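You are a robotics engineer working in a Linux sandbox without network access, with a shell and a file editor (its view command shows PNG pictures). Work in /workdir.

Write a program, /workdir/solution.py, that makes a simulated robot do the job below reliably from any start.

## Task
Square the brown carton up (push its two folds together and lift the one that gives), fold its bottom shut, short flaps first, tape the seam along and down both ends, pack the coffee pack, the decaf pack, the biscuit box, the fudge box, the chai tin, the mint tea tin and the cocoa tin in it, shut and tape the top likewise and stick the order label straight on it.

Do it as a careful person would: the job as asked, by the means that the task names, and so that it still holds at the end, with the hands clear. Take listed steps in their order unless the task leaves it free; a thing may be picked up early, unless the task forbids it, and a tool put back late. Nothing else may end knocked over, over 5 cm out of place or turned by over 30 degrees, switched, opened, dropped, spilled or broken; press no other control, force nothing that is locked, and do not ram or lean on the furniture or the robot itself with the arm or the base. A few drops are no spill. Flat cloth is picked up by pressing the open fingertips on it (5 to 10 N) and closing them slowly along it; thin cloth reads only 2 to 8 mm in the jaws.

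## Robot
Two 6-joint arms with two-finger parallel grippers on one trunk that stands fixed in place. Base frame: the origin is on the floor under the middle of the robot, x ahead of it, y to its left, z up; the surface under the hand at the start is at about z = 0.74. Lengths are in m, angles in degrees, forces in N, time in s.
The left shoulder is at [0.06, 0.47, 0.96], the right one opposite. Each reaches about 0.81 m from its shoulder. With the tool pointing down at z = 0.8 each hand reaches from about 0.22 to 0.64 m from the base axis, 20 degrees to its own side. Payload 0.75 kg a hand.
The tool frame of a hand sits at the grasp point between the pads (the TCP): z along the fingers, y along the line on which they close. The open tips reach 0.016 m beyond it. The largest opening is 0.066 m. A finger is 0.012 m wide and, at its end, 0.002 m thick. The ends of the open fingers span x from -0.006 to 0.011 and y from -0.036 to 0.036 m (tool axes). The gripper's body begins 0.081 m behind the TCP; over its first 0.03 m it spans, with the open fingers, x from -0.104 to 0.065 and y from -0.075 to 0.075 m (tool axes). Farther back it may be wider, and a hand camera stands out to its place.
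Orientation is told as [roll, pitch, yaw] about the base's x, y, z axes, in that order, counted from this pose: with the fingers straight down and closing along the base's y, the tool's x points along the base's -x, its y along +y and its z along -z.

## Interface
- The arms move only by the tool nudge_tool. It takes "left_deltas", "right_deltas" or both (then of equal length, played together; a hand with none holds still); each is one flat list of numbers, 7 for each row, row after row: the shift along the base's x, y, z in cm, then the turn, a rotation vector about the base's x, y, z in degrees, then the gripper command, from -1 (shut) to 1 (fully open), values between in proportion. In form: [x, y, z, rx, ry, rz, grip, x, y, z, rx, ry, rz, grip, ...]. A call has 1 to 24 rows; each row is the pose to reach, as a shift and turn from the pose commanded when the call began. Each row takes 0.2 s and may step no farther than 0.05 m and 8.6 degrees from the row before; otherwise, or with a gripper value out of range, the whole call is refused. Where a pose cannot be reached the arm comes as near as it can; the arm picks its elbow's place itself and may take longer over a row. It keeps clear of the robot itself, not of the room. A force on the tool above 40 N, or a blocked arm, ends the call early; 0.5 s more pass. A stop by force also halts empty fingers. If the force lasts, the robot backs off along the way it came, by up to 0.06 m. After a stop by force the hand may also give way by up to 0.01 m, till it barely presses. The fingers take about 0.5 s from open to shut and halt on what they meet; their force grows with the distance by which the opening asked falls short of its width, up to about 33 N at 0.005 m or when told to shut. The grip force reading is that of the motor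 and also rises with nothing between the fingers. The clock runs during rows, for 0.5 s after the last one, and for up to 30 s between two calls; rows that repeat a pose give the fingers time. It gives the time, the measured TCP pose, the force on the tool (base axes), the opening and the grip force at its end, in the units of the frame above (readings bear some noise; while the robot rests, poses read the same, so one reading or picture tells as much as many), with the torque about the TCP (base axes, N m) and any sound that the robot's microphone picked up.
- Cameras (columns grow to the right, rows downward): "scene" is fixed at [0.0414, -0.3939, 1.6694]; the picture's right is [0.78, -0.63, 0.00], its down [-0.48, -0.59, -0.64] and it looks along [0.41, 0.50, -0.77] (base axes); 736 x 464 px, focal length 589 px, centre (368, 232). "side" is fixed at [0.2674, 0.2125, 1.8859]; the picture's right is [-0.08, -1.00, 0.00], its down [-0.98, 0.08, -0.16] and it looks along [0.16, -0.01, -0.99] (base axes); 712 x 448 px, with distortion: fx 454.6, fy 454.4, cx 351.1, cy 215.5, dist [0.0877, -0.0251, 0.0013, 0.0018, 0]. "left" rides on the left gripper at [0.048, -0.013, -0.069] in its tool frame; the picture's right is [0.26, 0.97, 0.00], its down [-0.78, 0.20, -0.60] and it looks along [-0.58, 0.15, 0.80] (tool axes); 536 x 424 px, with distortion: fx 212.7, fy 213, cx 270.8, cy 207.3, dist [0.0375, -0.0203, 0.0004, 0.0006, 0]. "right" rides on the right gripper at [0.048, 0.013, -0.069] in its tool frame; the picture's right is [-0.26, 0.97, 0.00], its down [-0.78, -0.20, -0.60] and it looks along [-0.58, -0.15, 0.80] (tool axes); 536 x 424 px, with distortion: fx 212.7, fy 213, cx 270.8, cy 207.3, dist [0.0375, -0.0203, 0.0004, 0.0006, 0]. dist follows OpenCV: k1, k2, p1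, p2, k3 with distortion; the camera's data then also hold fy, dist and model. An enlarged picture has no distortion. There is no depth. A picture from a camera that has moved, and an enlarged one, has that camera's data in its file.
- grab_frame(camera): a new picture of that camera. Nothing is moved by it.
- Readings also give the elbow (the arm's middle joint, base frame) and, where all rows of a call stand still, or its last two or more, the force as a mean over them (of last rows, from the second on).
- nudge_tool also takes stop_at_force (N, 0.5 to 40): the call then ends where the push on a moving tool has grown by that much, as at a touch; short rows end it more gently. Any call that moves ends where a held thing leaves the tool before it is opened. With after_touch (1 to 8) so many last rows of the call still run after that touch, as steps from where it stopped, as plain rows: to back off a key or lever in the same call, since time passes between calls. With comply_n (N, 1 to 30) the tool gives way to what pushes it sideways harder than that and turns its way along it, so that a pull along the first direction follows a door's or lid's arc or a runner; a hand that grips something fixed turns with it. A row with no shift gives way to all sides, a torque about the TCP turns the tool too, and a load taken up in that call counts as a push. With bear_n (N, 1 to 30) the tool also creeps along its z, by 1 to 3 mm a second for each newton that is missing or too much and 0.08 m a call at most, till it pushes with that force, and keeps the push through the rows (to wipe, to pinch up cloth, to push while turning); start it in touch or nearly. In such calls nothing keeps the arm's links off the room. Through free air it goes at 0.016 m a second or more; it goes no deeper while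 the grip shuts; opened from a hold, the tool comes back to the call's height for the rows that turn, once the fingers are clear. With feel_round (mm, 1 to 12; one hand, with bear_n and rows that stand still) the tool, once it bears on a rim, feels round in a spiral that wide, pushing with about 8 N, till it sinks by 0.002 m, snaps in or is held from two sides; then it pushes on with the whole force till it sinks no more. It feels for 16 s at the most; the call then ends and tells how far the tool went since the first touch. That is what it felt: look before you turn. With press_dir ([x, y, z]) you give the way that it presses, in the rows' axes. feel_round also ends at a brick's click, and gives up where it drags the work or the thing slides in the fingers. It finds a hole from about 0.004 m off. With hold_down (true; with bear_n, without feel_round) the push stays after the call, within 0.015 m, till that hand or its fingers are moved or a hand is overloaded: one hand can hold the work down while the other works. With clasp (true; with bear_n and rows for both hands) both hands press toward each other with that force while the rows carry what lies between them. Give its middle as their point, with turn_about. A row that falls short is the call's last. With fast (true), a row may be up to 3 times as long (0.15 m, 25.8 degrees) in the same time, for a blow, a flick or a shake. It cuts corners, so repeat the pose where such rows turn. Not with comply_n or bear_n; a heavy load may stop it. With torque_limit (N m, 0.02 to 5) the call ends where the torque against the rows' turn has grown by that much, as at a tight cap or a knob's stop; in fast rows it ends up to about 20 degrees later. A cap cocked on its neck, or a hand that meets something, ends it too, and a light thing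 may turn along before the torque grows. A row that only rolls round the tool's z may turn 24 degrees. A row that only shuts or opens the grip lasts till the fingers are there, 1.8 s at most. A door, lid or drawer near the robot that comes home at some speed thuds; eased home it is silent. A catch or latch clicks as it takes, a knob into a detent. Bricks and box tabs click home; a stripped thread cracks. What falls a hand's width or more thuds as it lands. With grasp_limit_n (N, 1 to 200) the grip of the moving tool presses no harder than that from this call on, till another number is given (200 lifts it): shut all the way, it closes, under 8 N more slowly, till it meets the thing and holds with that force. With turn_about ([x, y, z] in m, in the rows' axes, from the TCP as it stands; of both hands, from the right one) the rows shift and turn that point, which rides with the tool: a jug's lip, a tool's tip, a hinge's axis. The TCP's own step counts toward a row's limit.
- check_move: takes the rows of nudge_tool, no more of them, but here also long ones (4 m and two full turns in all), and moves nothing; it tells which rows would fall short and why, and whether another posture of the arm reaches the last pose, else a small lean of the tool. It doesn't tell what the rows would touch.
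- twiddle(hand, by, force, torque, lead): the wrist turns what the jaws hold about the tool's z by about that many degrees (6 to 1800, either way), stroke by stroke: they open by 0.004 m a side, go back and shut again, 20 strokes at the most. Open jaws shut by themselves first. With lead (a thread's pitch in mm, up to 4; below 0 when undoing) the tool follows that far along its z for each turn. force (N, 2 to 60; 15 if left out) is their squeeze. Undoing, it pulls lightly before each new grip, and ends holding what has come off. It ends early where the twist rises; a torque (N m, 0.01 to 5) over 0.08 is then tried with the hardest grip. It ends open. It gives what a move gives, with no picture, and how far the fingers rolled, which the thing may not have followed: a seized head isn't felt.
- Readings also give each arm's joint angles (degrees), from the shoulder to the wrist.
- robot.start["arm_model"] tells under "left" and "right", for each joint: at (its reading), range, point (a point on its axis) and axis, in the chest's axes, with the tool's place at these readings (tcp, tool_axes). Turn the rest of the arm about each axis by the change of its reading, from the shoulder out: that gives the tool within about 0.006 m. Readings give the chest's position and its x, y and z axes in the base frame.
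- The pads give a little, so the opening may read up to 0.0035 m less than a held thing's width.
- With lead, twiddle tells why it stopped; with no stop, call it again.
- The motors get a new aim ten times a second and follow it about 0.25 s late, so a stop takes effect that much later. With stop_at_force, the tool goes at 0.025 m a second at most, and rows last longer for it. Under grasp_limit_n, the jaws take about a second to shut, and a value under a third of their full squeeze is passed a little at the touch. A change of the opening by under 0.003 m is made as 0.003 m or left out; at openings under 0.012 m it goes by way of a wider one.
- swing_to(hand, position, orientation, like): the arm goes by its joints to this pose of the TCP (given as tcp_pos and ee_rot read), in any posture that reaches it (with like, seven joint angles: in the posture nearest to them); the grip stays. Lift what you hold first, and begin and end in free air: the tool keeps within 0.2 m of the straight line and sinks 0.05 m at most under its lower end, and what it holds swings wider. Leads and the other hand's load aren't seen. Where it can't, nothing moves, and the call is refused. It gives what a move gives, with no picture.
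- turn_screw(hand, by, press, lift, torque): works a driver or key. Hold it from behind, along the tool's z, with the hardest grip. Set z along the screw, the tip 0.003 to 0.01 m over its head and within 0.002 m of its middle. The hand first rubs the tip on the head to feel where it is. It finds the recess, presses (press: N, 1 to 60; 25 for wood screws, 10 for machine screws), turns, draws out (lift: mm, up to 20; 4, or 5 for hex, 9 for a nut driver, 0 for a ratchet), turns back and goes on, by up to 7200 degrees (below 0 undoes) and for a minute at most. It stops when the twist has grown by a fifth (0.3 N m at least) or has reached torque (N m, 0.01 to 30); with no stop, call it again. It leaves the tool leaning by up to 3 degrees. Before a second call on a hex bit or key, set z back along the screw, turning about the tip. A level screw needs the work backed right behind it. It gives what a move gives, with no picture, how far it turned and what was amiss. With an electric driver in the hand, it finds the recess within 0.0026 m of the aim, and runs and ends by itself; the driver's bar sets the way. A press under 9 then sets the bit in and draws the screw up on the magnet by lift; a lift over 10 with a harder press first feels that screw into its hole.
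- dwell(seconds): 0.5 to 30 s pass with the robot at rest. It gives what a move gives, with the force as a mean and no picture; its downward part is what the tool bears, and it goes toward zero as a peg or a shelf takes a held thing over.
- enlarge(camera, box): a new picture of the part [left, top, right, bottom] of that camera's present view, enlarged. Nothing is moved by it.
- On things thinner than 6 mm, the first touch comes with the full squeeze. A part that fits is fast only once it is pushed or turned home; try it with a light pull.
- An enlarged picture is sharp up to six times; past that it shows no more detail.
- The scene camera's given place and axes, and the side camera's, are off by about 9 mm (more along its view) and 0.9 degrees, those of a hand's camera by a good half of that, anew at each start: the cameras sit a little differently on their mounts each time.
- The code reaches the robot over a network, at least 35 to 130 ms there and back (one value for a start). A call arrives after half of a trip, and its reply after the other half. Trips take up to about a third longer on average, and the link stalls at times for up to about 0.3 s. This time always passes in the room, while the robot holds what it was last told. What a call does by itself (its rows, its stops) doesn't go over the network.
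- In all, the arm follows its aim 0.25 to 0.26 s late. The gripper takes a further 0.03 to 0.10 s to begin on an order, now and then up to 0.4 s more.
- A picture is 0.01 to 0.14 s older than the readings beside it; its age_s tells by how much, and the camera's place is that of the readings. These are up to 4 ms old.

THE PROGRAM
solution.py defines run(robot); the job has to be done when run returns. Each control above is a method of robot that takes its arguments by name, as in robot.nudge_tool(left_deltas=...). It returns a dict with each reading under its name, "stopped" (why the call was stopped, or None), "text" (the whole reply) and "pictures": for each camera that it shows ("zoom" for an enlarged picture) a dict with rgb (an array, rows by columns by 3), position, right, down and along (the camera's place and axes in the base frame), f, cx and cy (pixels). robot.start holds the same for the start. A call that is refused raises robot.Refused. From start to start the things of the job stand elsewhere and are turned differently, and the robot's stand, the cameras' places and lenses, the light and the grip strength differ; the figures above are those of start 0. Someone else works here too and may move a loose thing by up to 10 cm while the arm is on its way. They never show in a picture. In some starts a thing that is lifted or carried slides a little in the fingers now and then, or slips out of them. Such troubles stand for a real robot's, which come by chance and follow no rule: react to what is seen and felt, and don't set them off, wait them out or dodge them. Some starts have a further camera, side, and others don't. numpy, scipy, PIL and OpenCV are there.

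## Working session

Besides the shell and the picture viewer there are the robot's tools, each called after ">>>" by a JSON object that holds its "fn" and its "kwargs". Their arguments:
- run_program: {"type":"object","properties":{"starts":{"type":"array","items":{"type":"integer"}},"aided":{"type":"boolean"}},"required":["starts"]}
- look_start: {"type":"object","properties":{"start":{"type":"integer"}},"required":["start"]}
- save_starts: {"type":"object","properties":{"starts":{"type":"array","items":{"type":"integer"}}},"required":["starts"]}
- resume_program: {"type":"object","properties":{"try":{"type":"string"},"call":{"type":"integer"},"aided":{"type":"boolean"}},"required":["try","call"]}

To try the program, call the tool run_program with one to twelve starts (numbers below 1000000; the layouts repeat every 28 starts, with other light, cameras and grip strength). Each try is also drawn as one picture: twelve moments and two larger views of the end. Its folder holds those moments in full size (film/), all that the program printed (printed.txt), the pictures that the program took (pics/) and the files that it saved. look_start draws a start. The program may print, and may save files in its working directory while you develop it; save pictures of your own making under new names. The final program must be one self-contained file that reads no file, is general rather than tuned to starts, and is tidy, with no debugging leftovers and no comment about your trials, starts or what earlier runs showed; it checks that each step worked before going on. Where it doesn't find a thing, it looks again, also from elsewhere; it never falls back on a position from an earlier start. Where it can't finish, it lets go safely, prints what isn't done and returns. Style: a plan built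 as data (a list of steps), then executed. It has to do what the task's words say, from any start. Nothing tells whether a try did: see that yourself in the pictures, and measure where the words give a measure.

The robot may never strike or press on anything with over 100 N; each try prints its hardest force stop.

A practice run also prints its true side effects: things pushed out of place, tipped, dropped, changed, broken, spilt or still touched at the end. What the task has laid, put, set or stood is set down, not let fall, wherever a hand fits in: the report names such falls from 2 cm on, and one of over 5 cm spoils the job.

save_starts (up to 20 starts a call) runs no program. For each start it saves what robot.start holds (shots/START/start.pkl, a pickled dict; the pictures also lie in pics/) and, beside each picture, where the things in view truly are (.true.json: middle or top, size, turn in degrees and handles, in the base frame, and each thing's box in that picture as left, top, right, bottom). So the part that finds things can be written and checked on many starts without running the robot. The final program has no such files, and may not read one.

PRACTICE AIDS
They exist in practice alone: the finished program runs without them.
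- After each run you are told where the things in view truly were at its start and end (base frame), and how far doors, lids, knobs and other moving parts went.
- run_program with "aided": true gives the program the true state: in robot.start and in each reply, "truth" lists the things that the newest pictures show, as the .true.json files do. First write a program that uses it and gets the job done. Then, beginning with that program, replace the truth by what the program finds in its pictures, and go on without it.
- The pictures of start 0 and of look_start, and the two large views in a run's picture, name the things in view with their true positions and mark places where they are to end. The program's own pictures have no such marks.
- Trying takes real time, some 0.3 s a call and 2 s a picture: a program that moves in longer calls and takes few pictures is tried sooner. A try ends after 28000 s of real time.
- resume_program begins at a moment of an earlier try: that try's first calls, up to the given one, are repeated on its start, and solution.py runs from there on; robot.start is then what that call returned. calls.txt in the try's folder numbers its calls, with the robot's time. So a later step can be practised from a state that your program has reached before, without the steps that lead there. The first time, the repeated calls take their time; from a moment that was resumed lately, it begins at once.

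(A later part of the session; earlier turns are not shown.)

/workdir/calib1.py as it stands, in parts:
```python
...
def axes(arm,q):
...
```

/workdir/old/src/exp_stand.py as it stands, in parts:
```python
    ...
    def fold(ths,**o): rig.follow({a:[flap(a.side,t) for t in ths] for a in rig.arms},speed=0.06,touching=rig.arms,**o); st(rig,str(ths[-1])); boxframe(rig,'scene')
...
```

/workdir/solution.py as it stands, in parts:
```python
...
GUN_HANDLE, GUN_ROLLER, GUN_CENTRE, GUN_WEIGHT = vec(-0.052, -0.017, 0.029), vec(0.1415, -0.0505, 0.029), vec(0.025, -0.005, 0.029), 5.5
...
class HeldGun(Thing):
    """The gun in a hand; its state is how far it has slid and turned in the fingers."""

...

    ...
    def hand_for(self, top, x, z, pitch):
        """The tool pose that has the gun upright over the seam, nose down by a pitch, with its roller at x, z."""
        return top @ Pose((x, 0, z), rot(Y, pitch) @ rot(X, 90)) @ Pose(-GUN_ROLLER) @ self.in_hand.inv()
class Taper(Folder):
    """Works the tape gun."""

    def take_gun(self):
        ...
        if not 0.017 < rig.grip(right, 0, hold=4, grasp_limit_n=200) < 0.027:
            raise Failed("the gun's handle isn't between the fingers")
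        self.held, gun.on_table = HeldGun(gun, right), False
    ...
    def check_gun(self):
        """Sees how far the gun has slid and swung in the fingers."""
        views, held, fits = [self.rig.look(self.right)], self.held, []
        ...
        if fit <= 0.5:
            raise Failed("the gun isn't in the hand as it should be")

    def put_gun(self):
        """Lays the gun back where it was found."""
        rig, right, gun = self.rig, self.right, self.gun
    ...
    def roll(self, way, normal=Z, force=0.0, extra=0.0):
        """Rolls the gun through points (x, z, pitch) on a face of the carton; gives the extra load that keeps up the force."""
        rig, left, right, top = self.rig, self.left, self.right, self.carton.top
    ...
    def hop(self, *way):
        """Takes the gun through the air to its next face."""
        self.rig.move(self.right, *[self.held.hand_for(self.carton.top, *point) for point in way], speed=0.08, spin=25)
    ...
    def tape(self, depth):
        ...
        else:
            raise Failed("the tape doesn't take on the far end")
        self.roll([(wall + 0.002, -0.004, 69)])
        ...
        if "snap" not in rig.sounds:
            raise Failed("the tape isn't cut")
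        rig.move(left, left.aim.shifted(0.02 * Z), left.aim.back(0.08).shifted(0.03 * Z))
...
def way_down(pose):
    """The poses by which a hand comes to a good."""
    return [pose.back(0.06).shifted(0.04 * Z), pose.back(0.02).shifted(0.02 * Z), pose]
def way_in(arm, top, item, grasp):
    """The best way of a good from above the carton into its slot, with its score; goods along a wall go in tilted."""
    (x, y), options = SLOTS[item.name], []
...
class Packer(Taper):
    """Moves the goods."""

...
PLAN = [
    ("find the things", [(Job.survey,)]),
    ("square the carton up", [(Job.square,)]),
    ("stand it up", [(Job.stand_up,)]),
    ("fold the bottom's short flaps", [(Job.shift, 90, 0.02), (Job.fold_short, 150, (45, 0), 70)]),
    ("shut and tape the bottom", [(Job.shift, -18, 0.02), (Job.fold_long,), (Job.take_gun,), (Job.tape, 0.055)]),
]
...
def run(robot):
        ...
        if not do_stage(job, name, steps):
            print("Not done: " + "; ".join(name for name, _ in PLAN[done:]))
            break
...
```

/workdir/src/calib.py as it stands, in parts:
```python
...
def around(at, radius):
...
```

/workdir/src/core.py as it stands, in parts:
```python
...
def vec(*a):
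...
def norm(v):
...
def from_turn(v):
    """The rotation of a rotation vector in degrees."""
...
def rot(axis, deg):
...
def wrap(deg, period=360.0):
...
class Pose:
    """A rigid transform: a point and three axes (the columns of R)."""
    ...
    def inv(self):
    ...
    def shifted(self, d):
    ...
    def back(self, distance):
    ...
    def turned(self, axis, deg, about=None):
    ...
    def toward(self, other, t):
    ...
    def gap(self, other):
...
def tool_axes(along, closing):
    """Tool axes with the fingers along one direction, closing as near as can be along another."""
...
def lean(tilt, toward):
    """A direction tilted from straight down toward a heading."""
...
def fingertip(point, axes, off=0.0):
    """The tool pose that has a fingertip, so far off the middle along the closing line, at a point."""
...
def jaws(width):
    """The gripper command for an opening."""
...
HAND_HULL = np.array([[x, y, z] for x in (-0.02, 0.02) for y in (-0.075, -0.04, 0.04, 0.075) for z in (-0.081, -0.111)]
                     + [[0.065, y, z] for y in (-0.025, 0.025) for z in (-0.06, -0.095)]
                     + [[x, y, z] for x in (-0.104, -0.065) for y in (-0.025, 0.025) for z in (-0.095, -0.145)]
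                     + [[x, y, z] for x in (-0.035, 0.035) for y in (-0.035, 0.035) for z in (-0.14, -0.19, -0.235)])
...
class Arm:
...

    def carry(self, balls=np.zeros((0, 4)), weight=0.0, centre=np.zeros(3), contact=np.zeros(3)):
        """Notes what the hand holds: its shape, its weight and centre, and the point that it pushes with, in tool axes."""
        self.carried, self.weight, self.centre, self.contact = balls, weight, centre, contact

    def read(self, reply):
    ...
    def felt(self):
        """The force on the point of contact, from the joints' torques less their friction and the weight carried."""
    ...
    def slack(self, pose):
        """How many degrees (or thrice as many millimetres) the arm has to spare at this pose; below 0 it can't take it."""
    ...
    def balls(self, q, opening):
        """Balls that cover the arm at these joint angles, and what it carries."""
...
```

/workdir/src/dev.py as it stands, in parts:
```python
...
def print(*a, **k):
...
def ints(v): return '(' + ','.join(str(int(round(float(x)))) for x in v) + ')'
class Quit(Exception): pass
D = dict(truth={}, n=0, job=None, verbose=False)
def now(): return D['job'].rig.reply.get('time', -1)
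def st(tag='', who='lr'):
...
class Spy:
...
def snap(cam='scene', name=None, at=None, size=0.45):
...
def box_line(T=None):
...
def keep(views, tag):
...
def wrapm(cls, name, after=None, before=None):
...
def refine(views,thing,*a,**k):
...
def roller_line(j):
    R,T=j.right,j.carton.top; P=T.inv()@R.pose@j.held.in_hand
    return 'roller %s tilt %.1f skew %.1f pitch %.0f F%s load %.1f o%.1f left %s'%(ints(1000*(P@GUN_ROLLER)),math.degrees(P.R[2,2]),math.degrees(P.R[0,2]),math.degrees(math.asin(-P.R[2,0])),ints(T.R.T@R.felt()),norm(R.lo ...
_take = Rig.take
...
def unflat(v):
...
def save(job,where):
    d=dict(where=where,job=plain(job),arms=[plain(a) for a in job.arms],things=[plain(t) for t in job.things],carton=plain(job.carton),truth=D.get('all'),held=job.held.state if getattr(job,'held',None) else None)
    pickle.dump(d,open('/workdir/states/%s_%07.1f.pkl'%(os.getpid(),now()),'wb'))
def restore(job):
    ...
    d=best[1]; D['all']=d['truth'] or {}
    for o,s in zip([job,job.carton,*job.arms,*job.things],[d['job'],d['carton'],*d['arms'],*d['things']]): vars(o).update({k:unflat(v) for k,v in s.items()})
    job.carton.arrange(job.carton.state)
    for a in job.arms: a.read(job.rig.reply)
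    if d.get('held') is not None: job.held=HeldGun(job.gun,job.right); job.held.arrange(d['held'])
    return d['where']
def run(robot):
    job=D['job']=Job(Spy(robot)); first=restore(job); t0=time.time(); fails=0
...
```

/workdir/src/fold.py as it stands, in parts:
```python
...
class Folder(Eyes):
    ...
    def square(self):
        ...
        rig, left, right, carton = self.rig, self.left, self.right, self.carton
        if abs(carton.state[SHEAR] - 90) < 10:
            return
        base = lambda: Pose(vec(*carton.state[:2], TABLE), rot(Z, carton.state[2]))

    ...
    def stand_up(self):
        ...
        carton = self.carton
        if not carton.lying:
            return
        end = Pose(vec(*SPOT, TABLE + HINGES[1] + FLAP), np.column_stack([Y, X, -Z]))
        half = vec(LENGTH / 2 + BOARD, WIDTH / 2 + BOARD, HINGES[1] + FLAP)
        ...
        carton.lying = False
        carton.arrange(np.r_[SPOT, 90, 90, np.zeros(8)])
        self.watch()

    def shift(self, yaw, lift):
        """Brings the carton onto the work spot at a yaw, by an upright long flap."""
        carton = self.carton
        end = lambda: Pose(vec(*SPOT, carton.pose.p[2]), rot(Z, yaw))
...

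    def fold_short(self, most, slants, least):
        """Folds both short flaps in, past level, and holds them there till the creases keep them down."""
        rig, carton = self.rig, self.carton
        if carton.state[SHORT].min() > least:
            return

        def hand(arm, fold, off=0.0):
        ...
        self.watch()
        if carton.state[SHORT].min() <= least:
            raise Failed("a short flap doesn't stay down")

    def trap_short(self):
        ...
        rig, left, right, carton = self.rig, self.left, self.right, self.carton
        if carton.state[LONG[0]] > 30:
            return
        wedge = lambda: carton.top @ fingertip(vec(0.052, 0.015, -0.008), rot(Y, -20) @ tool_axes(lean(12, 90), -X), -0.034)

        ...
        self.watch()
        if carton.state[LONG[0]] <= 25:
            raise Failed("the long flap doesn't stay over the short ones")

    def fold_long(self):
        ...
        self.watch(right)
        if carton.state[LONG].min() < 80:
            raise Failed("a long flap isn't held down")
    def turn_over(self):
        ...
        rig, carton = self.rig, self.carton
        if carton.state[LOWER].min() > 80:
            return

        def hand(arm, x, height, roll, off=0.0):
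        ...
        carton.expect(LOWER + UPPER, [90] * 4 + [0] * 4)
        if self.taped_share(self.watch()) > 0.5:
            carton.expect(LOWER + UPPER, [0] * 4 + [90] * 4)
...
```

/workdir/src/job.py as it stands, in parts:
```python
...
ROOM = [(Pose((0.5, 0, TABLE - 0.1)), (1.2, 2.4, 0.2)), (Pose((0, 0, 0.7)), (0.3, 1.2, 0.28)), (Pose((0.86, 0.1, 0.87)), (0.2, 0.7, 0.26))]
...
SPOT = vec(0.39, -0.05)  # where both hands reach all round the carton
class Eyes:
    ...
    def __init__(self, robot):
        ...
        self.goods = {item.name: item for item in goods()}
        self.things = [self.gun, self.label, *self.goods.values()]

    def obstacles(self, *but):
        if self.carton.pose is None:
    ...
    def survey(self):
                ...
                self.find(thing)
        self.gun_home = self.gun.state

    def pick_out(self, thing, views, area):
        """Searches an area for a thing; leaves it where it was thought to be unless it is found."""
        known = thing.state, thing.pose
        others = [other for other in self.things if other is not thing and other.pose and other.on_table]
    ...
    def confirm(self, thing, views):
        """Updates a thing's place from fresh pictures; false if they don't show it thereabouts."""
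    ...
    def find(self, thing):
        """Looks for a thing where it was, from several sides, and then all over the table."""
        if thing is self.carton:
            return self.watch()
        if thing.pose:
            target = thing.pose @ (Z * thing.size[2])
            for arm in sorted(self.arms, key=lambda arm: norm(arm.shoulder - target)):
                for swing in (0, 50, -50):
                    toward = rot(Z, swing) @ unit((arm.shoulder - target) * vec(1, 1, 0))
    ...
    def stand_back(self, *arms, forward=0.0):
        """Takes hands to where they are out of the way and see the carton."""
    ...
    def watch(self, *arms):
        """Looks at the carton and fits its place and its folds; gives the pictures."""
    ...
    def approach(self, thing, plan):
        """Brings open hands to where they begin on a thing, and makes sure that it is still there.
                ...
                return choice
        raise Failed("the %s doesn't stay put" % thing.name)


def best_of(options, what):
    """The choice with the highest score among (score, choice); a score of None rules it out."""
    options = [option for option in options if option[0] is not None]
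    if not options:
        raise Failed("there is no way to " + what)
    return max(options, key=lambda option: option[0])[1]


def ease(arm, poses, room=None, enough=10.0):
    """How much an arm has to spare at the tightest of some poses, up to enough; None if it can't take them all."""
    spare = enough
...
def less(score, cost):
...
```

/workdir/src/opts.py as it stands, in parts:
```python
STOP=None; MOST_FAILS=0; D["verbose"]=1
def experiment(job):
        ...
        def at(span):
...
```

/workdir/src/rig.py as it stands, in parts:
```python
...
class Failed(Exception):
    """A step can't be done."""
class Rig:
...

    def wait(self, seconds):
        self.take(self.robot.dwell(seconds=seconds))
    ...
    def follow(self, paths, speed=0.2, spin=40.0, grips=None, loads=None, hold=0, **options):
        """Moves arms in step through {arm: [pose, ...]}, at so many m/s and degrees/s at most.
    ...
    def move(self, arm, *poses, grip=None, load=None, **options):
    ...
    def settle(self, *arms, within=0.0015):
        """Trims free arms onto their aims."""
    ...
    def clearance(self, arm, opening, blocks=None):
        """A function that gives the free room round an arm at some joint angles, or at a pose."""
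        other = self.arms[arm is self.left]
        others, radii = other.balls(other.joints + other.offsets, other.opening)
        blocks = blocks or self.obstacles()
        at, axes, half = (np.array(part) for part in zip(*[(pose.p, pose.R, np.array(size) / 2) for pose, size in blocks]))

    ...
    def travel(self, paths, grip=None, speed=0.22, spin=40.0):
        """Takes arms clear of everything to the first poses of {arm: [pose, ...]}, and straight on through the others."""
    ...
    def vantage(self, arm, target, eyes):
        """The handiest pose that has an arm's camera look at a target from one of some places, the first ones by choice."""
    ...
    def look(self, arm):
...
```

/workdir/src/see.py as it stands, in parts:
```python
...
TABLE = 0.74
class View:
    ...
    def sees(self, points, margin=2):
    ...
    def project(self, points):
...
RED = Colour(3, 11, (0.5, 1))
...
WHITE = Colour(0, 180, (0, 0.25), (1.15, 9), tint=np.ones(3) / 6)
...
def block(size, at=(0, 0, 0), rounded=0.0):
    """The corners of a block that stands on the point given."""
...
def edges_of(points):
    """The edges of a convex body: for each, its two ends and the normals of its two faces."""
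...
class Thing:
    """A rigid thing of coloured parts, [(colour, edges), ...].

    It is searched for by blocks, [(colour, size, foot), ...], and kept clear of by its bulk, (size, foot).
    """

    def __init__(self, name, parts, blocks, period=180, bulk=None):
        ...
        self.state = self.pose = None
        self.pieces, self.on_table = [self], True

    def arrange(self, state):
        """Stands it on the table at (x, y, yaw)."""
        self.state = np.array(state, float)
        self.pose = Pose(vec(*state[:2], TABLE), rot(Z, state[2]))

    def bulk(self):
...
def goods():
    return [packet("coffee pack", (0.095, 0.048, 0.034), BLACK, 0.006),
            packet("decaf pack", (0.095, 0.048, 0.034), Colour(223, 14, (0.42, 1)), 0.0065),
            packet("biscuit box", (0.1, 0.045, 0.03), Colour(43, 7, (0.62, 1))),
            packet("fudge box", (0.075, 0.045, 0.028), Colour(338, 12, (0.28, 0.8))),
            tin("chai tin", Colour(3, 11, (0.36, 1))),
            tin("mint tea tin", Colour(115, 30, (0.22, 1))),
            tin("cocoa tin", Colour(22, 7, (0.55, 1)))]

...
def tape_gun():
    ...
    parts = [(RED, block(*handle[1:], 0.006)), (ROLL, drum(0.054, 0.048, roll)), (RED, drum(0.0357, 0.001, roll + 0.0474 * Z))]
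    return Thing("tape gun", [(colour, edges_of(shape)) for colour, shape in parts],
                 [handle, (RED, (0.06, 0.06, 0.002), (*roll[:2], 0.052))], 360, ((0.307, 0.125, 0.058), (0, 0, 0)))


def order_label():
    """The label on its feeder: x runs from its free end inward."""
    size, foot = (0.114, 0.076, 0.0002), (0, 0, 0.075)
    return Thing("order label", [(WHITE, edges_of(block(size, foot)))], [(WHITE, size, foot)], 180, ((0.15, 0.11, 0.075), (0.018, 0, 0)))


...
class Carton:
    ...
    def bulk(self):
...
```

```bash
cd /workdir; cp -r src old/src_0830; python3 - <<'E'
import re
def sub(f,a,b,n=1):
    s=open(f).read(); assert s.count(a)>=1,(f,a); open(f,'w').write(s.replace(a,b) if n==0 else s.replace(a,b,n))
# core
sub('src/core.py','''    def carry(self, balls=np.zeros((0, 4)), weight=0.0, centre=np.zeros(3), contact=np.zeros(3)):
        """Notes what the hand holds: its shape, its weight and centre, and the point that it pushes with, in tool axes."""
        self.carried, self.weight, self.centre, self.contact = balls, weight, centre, contact
''','''    def carry(self, thing=None, in_hand=None):
        """Notes what the hand holds and its pose in tool axes, and so its shape, its weight and the point that it pushes with."""
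        self.holds, self.in_hand = thing, in_hand
        if thing:
            self.carried = np.column_stack([in_hand @ thing.balls[:, :3], thing.balls[:, 3]])
            self.weight, self.centre, self.contact = thing.weight, in_hand @ thing.centre, in_hand @ thing.contact
        else:
            self.carried, self.weight, self.centre, self.contact = np.zeros((0, 4)), 0.0, np.zeros(3), np.zeros(3)
''')
# see
sub('src/see.py','''    It is searched for by blocks, [(colour, size, foot), ...], and kept clear of by its bulk, (size, foot).
    """
''','''    It is searched for by blocks, [(colour, size, foot), ...], and kept clear of by its bulk, (size, foot);
    in a hand, by balls that cover it.
    """
''')
sub('src/see.py','''        self.pieces, self.on_table = [self], True

    def arrange(self, state):
        """Stands''','''        self.pieces, self.on_table = [self], True
        self.weight, self.centre, self.contact = 0.8, Z * self.size[2] / 2, np.zeros(3)
        self.balls = np.array([[*self.centre + x * (self.size[0] - self.size[1]) * X, 0.03] for x in (-0.5, 0, 0.5)])

    def arrange(self, state):
        """Stands''')
sub('src/see.py','''    return Thing("tape gun", [(colour, edges_of(shape)) for colour, shape in parts],
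                 [handle, (RED, (0.06, 0.06, 0.002), (*roll[:2], 0.052))], 360, ((0.307, 0.125, 0.058), (0, 0, 0)))
''','''    gun = Thing("tape gun", [(colour, edges_of(shape)) for colour, shape in parts],
                [handle, (RED, (0.06, 0.06, 0.002), (*roll[:2], 0.052))], 360, ((0.307, 0.125, 0.058), (0, 0, 0)))
    gun.weight, gun.centre, gun.contact = 5.5, vec(0.025, -0.005, 0.029), vec(0.1415, -0.0505, 0.029)
    gun.balls = np.array([[x, -0.017, 0.029, 0.02] for x in (-0.14, -0.11, -0.08)]
                         + [[0.036, 0.0085, 0.029, 0.06], [0.095, -0.025, 0.029, 0.035], [0.138, -0.044, 0.029, 0.032]])
    return gun
''')
sub('src/see.py','''def order_label():
    """The label on its feeder: x runs from its free end inward."""
    size, foot = (0.114, 0.076, 0.0002), (0, 0, 0.075)
    return Thing("order label", [(WHITE, edges_of(block(size, foot)))], [(WHITE, size, foot)], 180, ((0.15, 0.11, 0.075), (0.018, 0, 0)))
''','''def order_label(height=0.075):
    """The label, so high over the table, with the bulk of its feeder: x runs from its free end inward."""
    size, foot = (0.114, 0.076, 0.0002), (0, 0, height)
    label = Thing("order label", [(WHITE, edges_of(block(size, foot)))], [(WHITE, size, foot)], 180, ((0.15, 0.11, height), (0.018, 0, 0)))
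    label.weight, label.balls = 0.0, np.array([[0, 0, height - drop, 0.045] for drop in (0.015, 0.05)])
    return label
''')
# rig
sub('src/rig.py','''        """A function that gives the free room round an arm at some joint angles, or at a pose."""
        other = self.arms[arm is self.left]
        others, radii = other.balls(other.joints + other.offsets, other.opening)
        blocks = blocks or self.obstacles()
''','''        """A function that gives the free room round an arm at some joint angles, or at a pose: among some blocks, or among all there is."""
        other = self.other(arm)
        others, radii = (np.zeros((0, 3)), np.zeros(0)) if blocks else other.balls(other.joints + other.offsets, other.opening)
        blocks = blocks or self.obstacles()
''')
sub('src/rig.py','''    def wait(self, seconds):''','''    def other(self, arm):
        return self.arms[arm is self.left]

    def wait(self, seconds):''')
# fold: checks become goals
sub('src/fold.py','''        if abs(carton.state[SHEAR] - 90) < 10:
            return
''','')
sub('src/fold.py','''        self.watch()
        if abs(carton.state[SHEAR] - 90) >= 10:
            raise Failed("the carton isn't square")
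''','''        self.watch()

    def is_square(self):
        return abs(self.carton.state[SHEAR] - 90) < 10
''')
sub('src/fold.py','''        if not carton.lying:
            return
''','')
sub('src/fold.py','''        carton.arrange(np.r_[SPOT, 90, 90, np.zeros(8)])
        self.watch()
''','''        carton.arrange(np.r_[SPOT, 90, 90, np.zeros(8)])
        self.watch()

    def is_standing(self):
        return not self.carton.lying
''')
sub('src/fold.py','''    def fold_short(self, most, slants, least):''','''    def fold_short(self, most, slants):''')
sub('src/fold.py','''        if carton.state[SHORT].min() > least:
            return
''','')
sub('src/fold.py','''        if carton.state[SHORT].min() <= least:
            raise Failed("a short flap doesn't stay down")
''','''
    def are_folded(self, flaps, least):
        return self.carton.state[flaps].min() > least
''')
sub('src/fold.py','''        if carton.state[LONG[0]] > 30:
            return
''','')
sub('src/fold.py','''        if carton.state[LONG[0]] <= 25:
            raise Failed("the long flap doesn't stay over the short ones")
''','')
sub('src/fold.py','''        if carton.state[LONG].min() < 80:''','''        if not self.are_folded(LONG, 80):''')
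sub('src/fold.py','''        if carton.state[LOWER].min() > 80:
            return
''','')
s=open('src/fold.py').read()
s=s[:s.index("        if self.taped_share(self.watch()) > 0.5:")]+'''        self.watch()

    def is_open_side_up(self):
        return self.carton.state[LOWER].min() > 80 and self.carton.state[UPPER].max() < 45
'''
open('src/fold.py','w').write(s)
E
cat > src/tape.py <<'E'
# ---------------------------------------------------------------- the job: taping

GUN_HANDLE = vec(-0.052, -0.017, 0.029)
GUN_GRIP = Pose(GUN_HANDLE, tool_axes(lean(53, 0), -Y))
ROLLER = 0.012  # its radius


class HeldGun(Thing):
    """The gun in a hand; its state is how far it has slid and turned in the fingers."""

    def __init__(self, gun, arm):
        super().__init__(gun.name, gun.parts, gun.blocks)
        self.gun, self.arm = gun, arm
        self.arrange(np.zeros(6))

    def arrange(self, state):
        self.state = np.array(state, float)
        self.arm.carry(self.gun, GUN_GRIP.inv() @ Pose(GUN_HANDLE + state[:3], from_turn(state[3:])) @ Pose(-GUN_HANDLE))
        self.pose = self.arm.pose @ self.arm.in_hand

    def hand_for(self, top, x, z, pitch):
        """The tool pose that has the gun upright over the seam, nose down by a pitch, with its roller at x, z."""
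        return top @ Pose((x, 0, z), rot(Y, pitch) @ rot(X, 90)) @ Pose(-self.gun.contact) @ self.arm.in_hand.inv()


def taped_share(views, top, line):
    """The share of some points in the top's frame that show tape: it is more strongly coloured than the card on both sides."""
    rows, shown = [top @ (np.array(line) + side * Y) for side in (0, 0.045, -0.045)], []
    for view in views:
        middle, *sides = (view.at(view.hsv[..., 1], view.project(row)) for row in rows)
        shown.append(view.sees(rows[0]) & (middle > np.max(sides, 0) + 0.08))
    return float(np.mean(np.any(shown, 0)))


class Taper(Folder):
    """Works the tape gun."""

    def take_gun(self):
        rig, right, gun = self.rig, self.right, self.gun
        self.approach(gun, lambda: ({right: [(gun.pose @ GUN_GRIP).shifted(0.07 * Z)]}, None))
        rig.move(right, (gun.pose @ GUN_GRIP).shifted(0.03 * Z), grip=jaws(0.052), speed=0.1)
        rig.move(right, gun.pose @ GUN_GRIP, speed=0.08)
        if not 0.017 < rig.grip(right, 0, hold=4, grasp_limit_n=200) < 0.027:
            raise Failed("the gun's handle isn't between the fingers")
        self.held, gun.on_table = HeldGun(gun, right), False
        rig.push(right, right.aim.shifted(0.08 * Z), speed=0.1)
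        self.check_gun()

    def check_gun(self):
        """Sees how far the gun has slid and swung in the fingers."""
        views, held, fits = [self.rig.look(self.right)], self.held, []
        known = held.state
        for slide in (0, 0.008, -0.008, 0.016):
            for swing in (0, 7, -7, -14):
                held.arrange(known + vec(slide, 0, 0, 0, swing, 0))
                fits.append((refine(views, held, (0.01, 0.001, 0.005, 1.5, 8, 2)), held.state))
        fit, state = max(fits, key=lambda fit: fit[0])
        held.arrange(state if fit > 0.5 else known)
        if fit <= 0.5:
            raise Failed("the gun isn't in the hand as it should be")

    def put_gun(self):
        """Lays the gun back where it was found."""
        rig, right, gun = self.rig, self.right, self.gun
        over = lambda height: (gun.pose @ right.in_hand.inv()).shifted(height * Z)
        for _ in range(3):
            if gun.on_table and np.all(np.abs(wrap(gun.state - self.gun_home)) < (0.02, 0.02, 15)):
                return
            if gun.on_table:
                self.take_gun()
            gun.arrange(self.gun_home)
            rig.travel({right: [over(0.06)]}, speed=0.15, spin=30)
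            self.check_gun()
            rig.move(right, over(0.012), speed=0.1)
            rig.settle(right, within=0.003)
            self.set_down(right, over(0.0), 0.052)
            rig.move(right, right.aim.shifted(0.07 * Z), grip=1)
            if not self.confirm(gun, [rig.look(right)]):
                self.find(gun)
        raise Failed("the gun isn't back in its place")

    def roll(self, way, normal=Z, force=0.0, extra=0.0):
        """Rolls the gun through points (x, z, pitch) on a face of the carton; gives the extra load that keeps up the force."""
        rig, left, right, top = self.rig, self.left, self.right, self.carton.top
        for point in way:
            push = -(force + extra) * top.R @ normal
            rig.follow({right: [self.held.hand_for(top, *point)], left: [self.holding]}, speed=0.06, spin=25, touching=self.arms,
                       loads={right: push, left: -16 * Z - 0.3 * push * vec(1, 1, 0)})
            extra = np.clip(extra + 0.5 * (force - right.felt() @ top.R @ normal), -0.3 * force, 0.3 * force + 4 * normal[2]) if force else 0.0
        return extra

    def hop(self, *way):
        """Takes the gun through the air to its next face."""
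        self.rig.move(self.right, *[self.held.hand_for(self.carton.top, *point) for point in way], speed=0.08, spin=25)
        self.check_gun()
        self.rig.move(self.right, self.held.hand_for(self.carton.top, *way[-1]))
        self.rig.settle(self.right, within=0.003)

    def tape(self, far, near):
        """Runs the tape up the far end, along the seam and down the near end, so far on each, and cuts it there."""
        rig, left, right, top = self.rig, self.left, self.right, self.carton.top
        wall, along = LENGTH / 2 + BOARD + ROLLER, lambda *xs: [(x, ROLLER + BOARD / 2, np.interp(x, [-0.115, 0.115], [35, 60])) for x in xs]
        rig.travel({right: [self.held.hand_for(top, wall + 0.03, 0.0, 72)]}, speed=0.15, spin=30)
        for force in (7, 8, 9.5):
            self.hop((wall + 0.02, -far, 76))
            rig.sounds.clear()
            self.roll([(wall, -far, 76), (wall, -far, 76), (wall, 0.02 - far, 75), (wall, -0.03, 73), (wall, -0.012, 70)], X, force)
            if "rip" in rig.sounds:
                break
            self.roll([(wall + 0.02, -0.012, 70)])
        else:
            raise Failed("the tape doesn't take on the far end")
        self.roll([(wall + 0.002, -0.004, 69)])
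        self.hop((wall + 0.002, 0.022, 65), (0.112, 0.022, 60))
        extra = self.roll(along(0.11, 0.11, 0.085, 0.06, 0.04), Z, 9, 2)
        self.holding = top @ fingertip(vec(-0.02, 0.062, 0), tool_axes(lean(45, -90), -X))
        rig.move(left, left.aim.shifted(0.02 * Z), self.holding.shifted(0.03 * Z + 0.02 * top.R[:, 1]), self.holding.shifted(0.012 * Z), speed=0.1)
        self.roll(along(0.04, 0.01, -0.02, -0.05, -0.08, -0.104), Z, 9, extra)
        self.roll([(-0.116, 0.018, 34)])
        self.hop((-wall - 0.012, 0.018, 33), (-wall - 0.012, -0.014, 30))
        self.roll([(-wall, -0.014, 30), (-wall, -0.016, 30), (-wall, -0.032, 31), (-wall, -near, 35)], -X, 7)
        for pitch in (41, 47, 54, 60, 66):
            if "snap" not in rig.sounds:
                self.roll([(-wall, -near, pitch)], -X, 4)
        self.roll([(-wall - 0.03, -near, 50)])
        rig.move(right, self.held.hand_for(top, -wall - 0.03, 0.04, 50), speed=0.1)
        if "snap" not in rig.sounds:
            raise Failed("the tape isn't cut")
        rig.move(left, left.aim.shifted(0.02 * Z), left.aim.back(0.08).shifted(0.03 * Z))

    def is_taped(self):
        """Whether the upper flaps lie shut, with tape along the seam and down both ends."""
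        views, top = self.watch(), self.carton.top
        if not self.are_folded(LONG, 82) or taped_share(views, top, [(x, 0, BOARD / 2) for x in np.linspace(-0.11, 0.11, 23)]) < 0.85:
            return False
        for end in (1, -1):
            line = [(end * (LENGTH / 2 + BOARD), 0, z) for z in np.linspace(-0.012, -0.03, 7)]
            pose = self.rig.vantage(self.right, top @ line[3], [top @ vec(end * x, -y, z) for x, y, z in
                                                                ((0.25, 0.06, 0.12), (0.22, 0.1, 0.1), (0.2, 0.1, 0.16), (0.19, 0.15, 0.2))])
            if pose:
                self.rig.travel({self.right: [pose, pose]})
                views = [self.rig.look(self.right)]
            if taped_share(views, top, line) < 0.6:
                return False
        return True
E
cat > src/pack.py <<'E'
# ---------------------------------------------------------------- the job: packing

PACKING_YAW, FLOOR, WORK_RADIUS = -55, -0.0965, 0.165
SLOTS = {"coffee pack": (-0.055, 0.058), "decaf pack": (0.055, 0.058), "biscuit box": (-0.045, -0.058), "fudge box": (0.06, -0.058),
         "chai tin": (0.06, -0.003), "mint tea tin": (0, -0.003), "cocoa tin": (-0.06, -0.003)}
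SQUARELY = [(0, 0)]
ANYHOW = [(skew, side) for skew in (0, 14, -14, 24, -24, 30, -30) for side in (0, 12, -12, 22, -22)]


def grasps(item, twists):
    """Ways to take a good by its long sides: (cost, tool pose in its frame, that pose once the pads have squared it)."""
    spare = (item.size[0] - item.size[1]) / 2
    for along, tilt, (skew, side) in product({0.0, -0.8 * spare, 0.8 * spare}, (0, -12, 12, -24, 24, -35, 35, -45, 45, -55, 55), twists):
        pose = fingertip(vec(along, 0, 0.012), tool_axes(lean(tilt, 0), Y))
        yield (abs(along) / 0.02 + (tilt / 30) ** 2 + abs(skew) / 4 + abs(side) / 3,
               pose.turned(X, side, vec(along, 0, 0.014)).turned(Z, skew, along * X), pose)


def way_down(pose):
    """The poses by which a hand comes to a good."""
    return [pose.back(0.06).shifted(0.04 * Z), pose.back(0.02).shifted(0.02 * Z), pose]


def way_in(arm, top, item, grasp):
    """The best way of a good from above the carton into its slot, with its score; goods along a wall go in tilted."""
    (x, y), options = SLOTS[item.name], []
    row = round(y / 0.06)
    for yaw, tilt, dx in product((0, 180), (20, 24, 28) if row else (0,), (0, -0.008, 0.008)):
        slot = Pose((x + dx, y, FLOOR + 0.003), rot(Z, yaw)).turned(X, row * tilt, vec(0, y - row * item.size[1] / 2, FLOOR + 0.003))
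        hull = slot @ grasp @ HAND_HULL
        fit = (vec(LENGTH, WIDTH) / 2 - np.abs(hull[hull[:, 2] < FLAP + 0.012, :2])).min()
        if fit > 0.005:
            low = top @ slot @ grasp
            above = [low.shifted(0.22 * Z).turned(np.cross(low.p - arm.shoulder, Z), turn) for turn in (0, 10, 20, 30)]
            way = [next((pose for pose in above if arm.slack(pose) > 5), above[-1]), low.shifted(0.11 * Z), low]
            options.append((less(ease(arm, way, enough=6), abs(dx) / 0.01 + tilt / 15 - min(fit, 0.012) / 0.0015), way))
    return max((option for option in options if option[0] is not None), key=lambda option: option[0], default=None)


def packing_carton():
    """The carton as it is to stand for packing."""
    carton = Carton()
    carton.lying = False
    carton.arrange(np.r_[SPOT, PACKING_YAW, 90, np.full(4, 90), np.zeros(4)])
    return carton


class Packer(Taper):
    """Moves the goods."""

    def picks(self, item, twists, blocks):
        """The grasps that are free for a good: (score, (arm, tool pose in the good's frame, grasp once it is squared))."""
        for arm in self.arms:
            room = self.rig.clearance(arm, 0.064, blocks)
            for (cost, twisted, grasp), yaw in product(grasps(item, twists), range(0, 360, item.period)):
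                tool = Pose(R=rot(Z, yaw)) @ twisted
                way = way_down(item.pose @ tool)
                score = ease(arm, way[::-1]) and room(way[0]) > 0.01 and ease(arm, way[:0:-1], room, 8)
                if score:
                    yield score - 2 * cost, (arm, tool, grasp)

    def plan_packing(self, item, carton):
        """The best pick that takes a good straight into a carton, if there is one."""
        best = (-np.inf, None)
        for score, (arm, tool, grasp) in sorted(self.picks(item, SQUARELY, self.obstacles(item, self.carton) + carton.bulk()), key=lambda pick: -pick[0]):
            way = score + 14 > best[0] and way_in(arm, carton.top, item, grasp)
            if way and score + way[0] > best[0]:
                best = (score + way[0], (arm, tool, grasp))
        return best[1]

    def lift(self, item, choose):
        """Takes a good up by the pick that `choose` gives; gives the arm that has it."""
        rig = self.rig

        def plan():
            arm, tool, _ = pick = choose()
            self.stand_back(rig.other(arm))
            return {arm: way_down(item.pose @ tool)[:1]}, pick

        arm, tool, grasp = self.approach(item, plan)
        way = way_down(item.pose @ tool)
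        rig.move(arm, way[1], speed=0.1)
        rig.settle(arm)
        rig.move(arm, way[2], speed=0.08)
        if not -0.008 < rig.grip(arm, 0, hold=6, grasp_limit_n=12) - item.size[1] < 0.012:
            raise Failed("the %s isn't between the fingers" % item.name)
        item.on_table = False
        arm.carry(item, grasp.inv())
        rig.push(arm, way[1], way[0], speed=0.1)
        return arm

    def spare_place(self, arm):
        """A free place for the good that a hand holds, from where it can be packed; gives the hand's way there."""
        item, carton, options = arm.holds, self.carton, []
        room = self.rig.clearance(arm, 0.066, self.obstacles()[1:])
        busy = [(SPOT, WORK_RADIUS + 0.06)] + [(carton.state[:2] + (0, y), 0.13) for y in (-0.3, 0.17) if carton.lying]
        for place in product(np.arange(0.29, 0.63, 0.035), np.arange(-0.45, 0.56, 0.035), range(0, 360, 30)):
            if all(norm(at - place[:2]) > radius for at, radius in busy):
                item.arrange(place)
                way = way_down(item.pose @ arm.in_hand.inv())
                options.append((ease(arm, way[:0:-1], room, 20), place, way))
        for _, place, way in sorted((option for option in options if option[0]), key=lambda option: -option[0])[:40]:
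            item.arrange(place)
            if ease(arm, way) and self.plan_packing(item, packing_carton()):
                return way
        raise Failed("there is no place for the " + item.name)

    def put_aside(self, arm):
        way = self.spare_place(arm)
        self.rig.travel({arm: way[:2]})
        self.rig.settle(arm)
        self.set_down(arm, way[2], 0.066)
        self.rig.move(arm, way[1], way[0], speed=0.12)

    def fetch(self, item):
        """Sets a good down where it is out of the way and easy to pack from, or else the neighbour that hems it in."""
        picks = lambda: self.picks(item, ANYHOW, self.obstacles(item))
        if not any(picks()):
            others = [other for other in self.goods.values() if other is not item and other.on_table and other.gap(item.state) < 0.15]
            item = min(others, key=lambda other: other.gap(item.state), default=item)
        self.put_aside(self.lift(item, lambda: best_of(picks(), "take the " + item.name)))

    def in_the_way(self):
        """The goods that lie where the carton is to be worked on, or that no hand could take once it stands there."""
        blocks = ROOM + packing_carton().bulk()
        return [item for item in self.goods.values() if item.gap(SPOT) < WORK_RADIUS or not any(self.picks(item, ANYHOW, blocks))]

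    def make_room(self):
        for item in self.in_the_way():
            self.fetch(item)

    def has_room(self):
        return not self.in_the_way()

    def pack(self, name):
        rig, item, carton = self.rig, self.goods[name], self.carton

        def choose():
            for _ in range(4):
                pick = self.plan_packing(item, carton)
                if pick:
                    return pick
                self.fetch(item)
            raise Failed("there is no way to pack the " + name)

        arm = self.lift(item, choose)
        way = way_in(arm, carton.top, item, arm.in_hand.inv())[1]
        rig.travel({arm: way[:1]})
        if not self.confirm(carton, [rig.look(rig.other(arm))]):
            raise Failed("the carton has moved")
        rig.move(arm, way[1], speed=0.12)
        rig.settle(arm)
        self.set_down(arm, way[2], item.size[1] + 0.008, speed=0.08)
        item.on_table = False
        rig.push(arm, way[1], way[0], speed=0.12)

    def is_packed(self, name):
        """Looks into the carton for a good."""
        item, floor = self.goods[name], self.carton.top @ Pose(FLOOR * Z)
        for arm in self.arms:
            pose = self.rig.vantage(arm, floor.p, [floor.p + vec(x, y * arm.side, z) for x, y, z in ((0, 0.01, 0.34), (-0.03, 0.04, 0.33), (-0.04, 0.07, 0.36))])
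            if pose:
                self.rig.travel({arm: [pose, pose]}, grip=1)
                cells = floor @ np.array([[x, y, 0] for x in np.arange(-0.12, 0.12, 0.004) for y in np.arange(-0.084, 0.085, 0.004)])
                shown = paint([self.rig.look(arm)], item.blocks[0][0], [item.size[2]], cells[:, :2]) > 0
                if shown.sum() * 0.004 ** 2 > 0.3 * item.size[0] * item.size[1]:
                    item.on_table = False
                    return True
                self.stand_back(arm)
        item.on_table = True
        return False
E
cat > src/label.py <<'E'
# ---------------------------------------------------------------- the job: the label

LABEL_PLACE = Pose((0, -0.043, BOARD / 2))  # on the carton's top, beside the seam
LABEL_BEND = vec(-0.019, 0, 0)  # where the label bends when its free end is raised


class Labeller(Packer):
    """Takes the label from its feeder and sticks it on."""

    def take_label(self):
        """Pinches the label's free end, bending it up, and peels the label off its feeder."""
        rig, right, label = self.rig, self.right, self.label
        sheet = lambda: label.pose @ Pose(label.size[2] * Z)
        beside = lambda frame, grip, *way: [frame @ Pose((x, 0, z)) @ grip for x, z in way]
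        coming, leaving = [(-0.08, 0.05), (-0.04, -0.012), (-0.004, -0.012)], [(-0.02, 0.004), (-0.07, 0.045), (-0.09, 0.105)]

        def plan():
            room, options = rig.clearance(right, 0.03, self.obstacles(label)), []
            for tilt, skew, roll in product((30, 35, 42), (10, -10, 20, -20, 30, -30), (1, -1)):
                grip = Pose(LABEL_BEND, rot(Y, tilt)) @ fingertip(-0.022 * X, rot(Z, skew) @ tool_axes(X, roll * Z))
                scores = [ease(right, beside(sheet(), grip, *coming, *leaving), room),
                          ease(right, beside(self.carton.top @ LABEL_PLACE, grip, (0.024, 0.1), (0, 0), (-0.06, 0.04)))]
                options.append((less(all(scores) and sum(scores) or None, abs(tilt - 35) / 3 + abs(skew) / 10), grip))
            grip = best_of(options, "take the label")
            return {right: beside(sheet(), grip, coming[0])}, grip

        self.stand_back(self.left)
        grip = self.approach(label, plan)
        rig.move(right, right.aim, right.aim, *beside(sheet(), grip, coming[1]), grip=jaws(0.03), speed=0.1, grasp_limit_n=200)
        rig.settle(right)
        rig.move(right, *beside(sheet(), grip, coming[2]), speed=0.05)
        rig.settle(right)
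        rig.push(right, sheet() @ grip, grip=-1, hold=3)
        right.carry(label, (Pose(label.size[2] * Z) @ grip).inv())
        rig.push(right, *beside(sheet(), grip, *leaving))

    def stick_label(self):
        """Lays the hanging label down from its far end, holds it with one finger while the other hand lets go, and smooths it."""
        rig, left, right = self.rig, self.left, self.right
        place = lambda: self.carton.top @ LABEL_PLACE
        grip = Pose(-self.label.size[2] * Z) @ right.in_hand.inv()
        hand = lambda *way: [place() @ Pose((x, 0, z)) @ grip for x, z in way]
        finger = lambda x, z=0.0: place() @ fingertip(vec(x, 0, z), tool_axes(lean(52, -80), -X))
        rig.travel({right: hand((0.024, 0.11))}, speed=0.15, spin=30)
        if not self.confirm(self.carton, [rig.look(left)]):
            self.watch(left)
        rig.move(right, *hand((0.024, 0.077)), speed=0.1)
        rig.settle(right)
        rig.push(right, *hand((0.024, 0.052), (0.008, 0.027), (-0.001, 0.007)))
        right.carry()
        rig.travel({left: [finger(0.03, 0.05), finger(0.03, 0.015)]}, grip=-1)
        rig.settle(left)
        rig.push(left, finger(0.03), load=-8 * Z)
        rig.grip(right, 0.01, hold=2)
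        rig.push(right, *hand((-0.016, 0.007), (-0.034, 0.009), (-0.064, 0.04)))
        rig.move(left, finger(0.03, 0.03))
        self.stand_back(right)
        rig.move(left, finger(0.045, 0.015))
        rig.push(left, finger(0.045), finger(0.0), finger(-0.045), load=-8 * Z)
        rig.move(left, finger(-0.045, 0.05))

    def is_labelled(self):
        """Whether the label lies flat and straight on the carton's top."""
        self.stand_back(*self.arms)
        views, top = [self.rig.look(arm) for arm in self.arms], self.carton.top @ Pose(Z * BOARD / 2)
        stuck = order_label(top.p[2] - TABLE)
        if not self.pick_out(stuck, views, around(top.p, 0.1)):
            return False
        return abs(wrap(stuck.state[2] - self.carton.state[2], 90)) < 6
E
cat > src/plan.py <<'E'
# ---------------------------------------------------------------- the plan


class Job(Labeller):
    def let_go(self):
        """Draws the hands back from whatever they are at, and sets down what they still hold."""
        rig = self.rig
        for arm in self.arms:
            if arm.holds and arm.holds is not self.label and arm.opening < 0.01:
                arm.holds.on_table = True
                arm.carry()
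            if not arm.holds:
                rig.grip(arm, max(0.04, arm.opening), grasp_limit_n=200)
            room, pose = rig.clearance(arm, arm.opening), arm.aim
            ways = [[pose.back(0.05).shifted(0.03 * Z)], [pose.shifted(0.06 * Z)], [pose.back(0.04)], [pose.shifted(0.1 * Z), pose.shifted(0.2 * Z)]]
            way = max((way for way in ways if ease(arm, way)), default=[pose],
                      key=lambda way: min(room(way[-1]), 0.02) + min(room(pose.toward(way[0], 0.5)), 0.01))
            rig.move(arm, *way, speed=0.1)
        for arm in self.arms:
            if arm.holds in self.goods.values():
                self.put_aside(arm)
        if not self.gun.on_table:
            self.put_gun()

    def recover(self):
        self.let_go()
        if self.carton.pose:
            self.watch()

    def clear_hands(self):
        self.stand_back(*self.arms)


SHUT_AND_TAPE = [(Job.fold_long,), (Job.take_gun,), (Job.tape, 0.07, 0.055), (Job.put_gun,)]
# stages: what is to be done, the steps that do it, and the check that tells whether it is
PLAN = [
    ("find the things", [(Job.survey,)], (Job.are_found,)),
    ("make room for the carton", [(Job.make_room,)], (Job.has_room,)),
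    ("square the carton up", [(Job.square,)], (Job.is_square,)),
    ("stand it up", [(Job.stand_up,)], (Job.is_standing,)),
    ("fold the bottom's short flaps", [(Job.shift, 90, 0.02), (Job.fold_short, 150, (45, 0))], (Job.are_folded, SHORT, 70)),
    ("shut and tape the bottom", [(Job.shift, -18, 0.02), *SHUT_AND_TAPE], (Job.is_taped,)),
    ("turn the carton over", [(Job.turn_over,)], (Job.is_open_side_up,)),
    *[("pack the " + name, [(Job.watch,), (Job.shift, PACKING_YAW, 0.003), (Job.pack, name)], (Job.is_packed, name)) for name in SLOTS],
    ("fold the top's short flaps", [(Job.watch,), (Job.shift, -68, 0.003), (Job.fold_short, 122, (32, 8))], (Job.are_folded, SHORT, 55)),
    ("fold a long flap over them", [(Job.trap_short,)], (Job.are_folded, LONG[:1], 25)),
    ("shut and tape the top", [(Job.shift, -18, 0.003), *SHUT_AND_TAPE], (Job.is_taped,)),
    ("stick the label on", [(Job.take_label,), (Job.stick_label,)], (Job.is_labelled,)),
]
TRIES = 3


def do_stage(job, name, steps, check):
    """Does a stage's steps till its check is passed; after a mishap, the check tells whether they are still needed."""
    call = lambda step, *arguments: step(job, *arguments)
    for attempt in range(TRIES):
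        try:
            if attempt:
                job.recover()
                if call(*check):
                    return True
            for step in steps:
                call(*step)
            if call(*check):
                return True
            print("%s: it didn't work" % name)
        except (Failed, job.rig.robot.Refused) as trouble:
            print("%s: %s" % (name, trouble))
    return False


def run(robot):
    job = Job(robot)
    for done, stage in enumerate(PLAN):
        if not do_stage(job, *stage):
            print("Not done: " + "; ".join(name for name, _, _ in PLAN[done:]))
            try:
                job.let_go()
            except (Failed, robot.Refused) as trouble:
                print("letting go: %s" % trouble)
            return
    print("Done.")
E
python3 - <<'E'
def sub(f,a,b,n=1):
    s=open(f).read(); assert s.count(a)>=1,(f,a); open(f,'w').write(s.replace(a,b) if n==0 else s.replace(a,b,n))
sub('/workdir/src/job.py','''        self.gun_home = self.gun.state
''','''        self.gun_home = self.gun.state

    def are_found(self):
        return self.gun_home is not None
''')
sub('/workdir/src/job.py','''        self.things = [self.gun, self.label, *self.goods.values()]
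''','''        self.things = [self.gun, self.label, *self.goods.values()]
        self.gun_home = self.held = self.holding = None
''')
sub('/workdir/src/job.py','''        raise Failed("the %s doesn't stay put" % thing.name)
''','''        raise Failed("the %s doesn't stay put" % thing.name)

    def set_down(self, arm, pose, opening, speed=0.05):
        """Lowers what a hand holds onto what is to bear it, and opens the jaws so far."""
        thing, arm.weight = arm.holds, 0.0
        self.rig.push(arm, pose, speed=speed, hold=1)
        thing.on_table = True
        arm.carry()
        self.rig.grip(arm, opening, hold=2)
''')
sub('/workdir/src/plan.py','''
    def clear_hands(self):
        self.stand_back(*self.arms)
''','')
# dev
sub('/workdir/src/dev.py',"R,T=j.right,j.carton.top; P=T.inv()@R.pose@j.held.in_hand","R,T=j.right,j.carton.top; P=T.inv()@R.pose@R.in_hand")
sub('/workdir/src/dev.py',"P@GUN_ROLLER","P@j.gun.contact")
sub('/workdir/src/dev.py',"held=job.held.state if getattr(job,'held',None) else None)","held=job.held.state if job.right.holds is job.gun else None,holds=[a.holds and a.holds.name for a in job.arms])")
sub('/workdir/src/dev.py',"    if d.get('held') is not None: job.held=HeldGun","""    for a,n in zip(job.arms,d.get('holds',[None,None])): a.carry(n and next(t for t in job.things if t.name==n),a.in_hand)
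    if job.gun_home is None: job.gun_home=job.gun.state
    if d.get('held') is not None: job.held=HeldGun""")
sub('/workdir/src/dev.py',"""    for o,s in zip([job,job.carton,*job.arms,*job.things],[d['job'],d['carton'],*d['arms'],*d['things']]): vars(o).update({k:unflat(v) for k,v in s.items()})""",
"""    for o,s in zip([job,job.carton,*job.arms,*job.things],[d['job'],d['carton'],*d['arms'],*d['things']]): vars(o).update({k:unflat(v) for k,v in s.items() if o not in job.things or k in ('state','pose','on_table')})""")
s=open('/workdir/src/dev.py').read()
s=s[:s.index("def run(robot):")]+'''def good_line(job,t):
    tr=D['truth'].get(t.name); T=job.carton.top
    return tr and 'at%s yaw %d tilt %d'%(ints(1000*(T.inv()@vec(*tr['centre']))),wrap(tr['yaw']-job.carton.state[2],t.period),tr['tilt'])
_paint=paint
def paint(*a):
    D['paint']=r=_paint(*a); D['views']=a[0]; return r
wrapm(Packer,'is_packed',lambda j,r,n:(print('   packed',r,'share %.2f'%((D['paint']>0).sum()*16e-6/j.goods[n].size[:2].prod()),good_line(j,j.goods[n])),keep(D['views'],'packed')))
wrapm(Packer,'lift',lambda j,a,t,c:print('   lifted %s t=%.0f %s g%s z%s o%.1f'%(t.name,now(),a.name,ints(1000*a.in_hand.inv().p),ints(100*a.in_hand.inv().R[:,2]),1000*a.opening)))
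wrapm(Packer,'spare_place',lambda j,r,a:print('   spare place',a.holds.name,ints(a.holds.state*vec(1000,1000,1))))
wrapm(Eyes,'set_down',lambda j,r,a,*b,**k:st('set down',a.name[0]))
_share=taped_share
def taped_share(views,*a):
    r=_share(views,*a); print('   taped share %.2f'%r); keep(views,'tape'); return r
def label_line(job):
    tr=D['truth'].get('order label'); return tr and 'label at%s yaw %.1f tilt %d'%(ints(1000*(job.carton.top.inv()@vec(*tr['centre']))),wrap(tr['yaw']+90-job.carton.state[2],180),tr['tilt'])
wrapm(Labeller,'is_labelled',lambda j,r:print('   labelled',r,label_line(j),box_line()))
def run(robot):
    job=D['job']=Job(Spy(robot)); first=restore(job); t0=time.time(); first=globals().get('FIRST') or first
    def failed(e):
        st('FAILED'); snap('scene',None,job.carton.pose.p if job.carton.pose else vec(0.4,0,0.8),0.6); job.carton.pose and print('   ',box_line())
        if 'views' in D: keep(D['views'],'fail')
        D['fails']=D.get('fails',0)+1
        if D['fails']>MOST_FAILS: print('quit:',e); raise Quit()
    def logged(i,j,step,check=False):
        def f(job,*a):
            if D.get('skip',0)>j and not check: return
            D['skip']=0
            if STOP and (i,j)>=STOP: save(job,(i,j)); print('STEP %d.%d stop t=%.1f'%(i,j,now())); snap('scene','end',job.carton.pose.p); raise Quit()
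            save(job,(i,j))
            if not check: print('STEP %d.%d %s %s t=%.1f'%(i,j,step.__name__,a[0] if a else '',now()))
            try: r=step(job,*a)
            except Failed as e: failed(e); raise
            if check and not r: print('STEP %d.%d check false t=%.1f'%(i,j,now())); failed('check')
            return r
        return f
    try:
        D['skip']=first[1]
        if 'experiment' in globals(): return experiment(job)
        for i,(name,steps,check) in enumerate(PLAN):
            own=lambda j,s,c=False:(logged(i,j,getattr(Job,s[0].__name__),c),*s[1:])
            if i>=first[0] and not do_stage(job,name,[own(j,s) for j,s in enumerate(steps)],own(len(steps),check,True)): print('NOT DONE',name); job.let_go(); break
        else:
            print('ALL DONE t=%.0f real %.0f'%(now(),time.time()-t0)); save(job,(len(PLAN),0)); snap('scene','end',job.carton.pose.p)
    except Quit: pass
    except Exception: print(traceback.format_exc())
'''
open('/workdir/src/dev.py','w').write(s)
E
echo 'STOP=None; MOST_FAILS=0; D["verbose"]=0; FIRST=(6,0)' > src/opts.py; ./build.sh && echo ok
```

```text
ok
```

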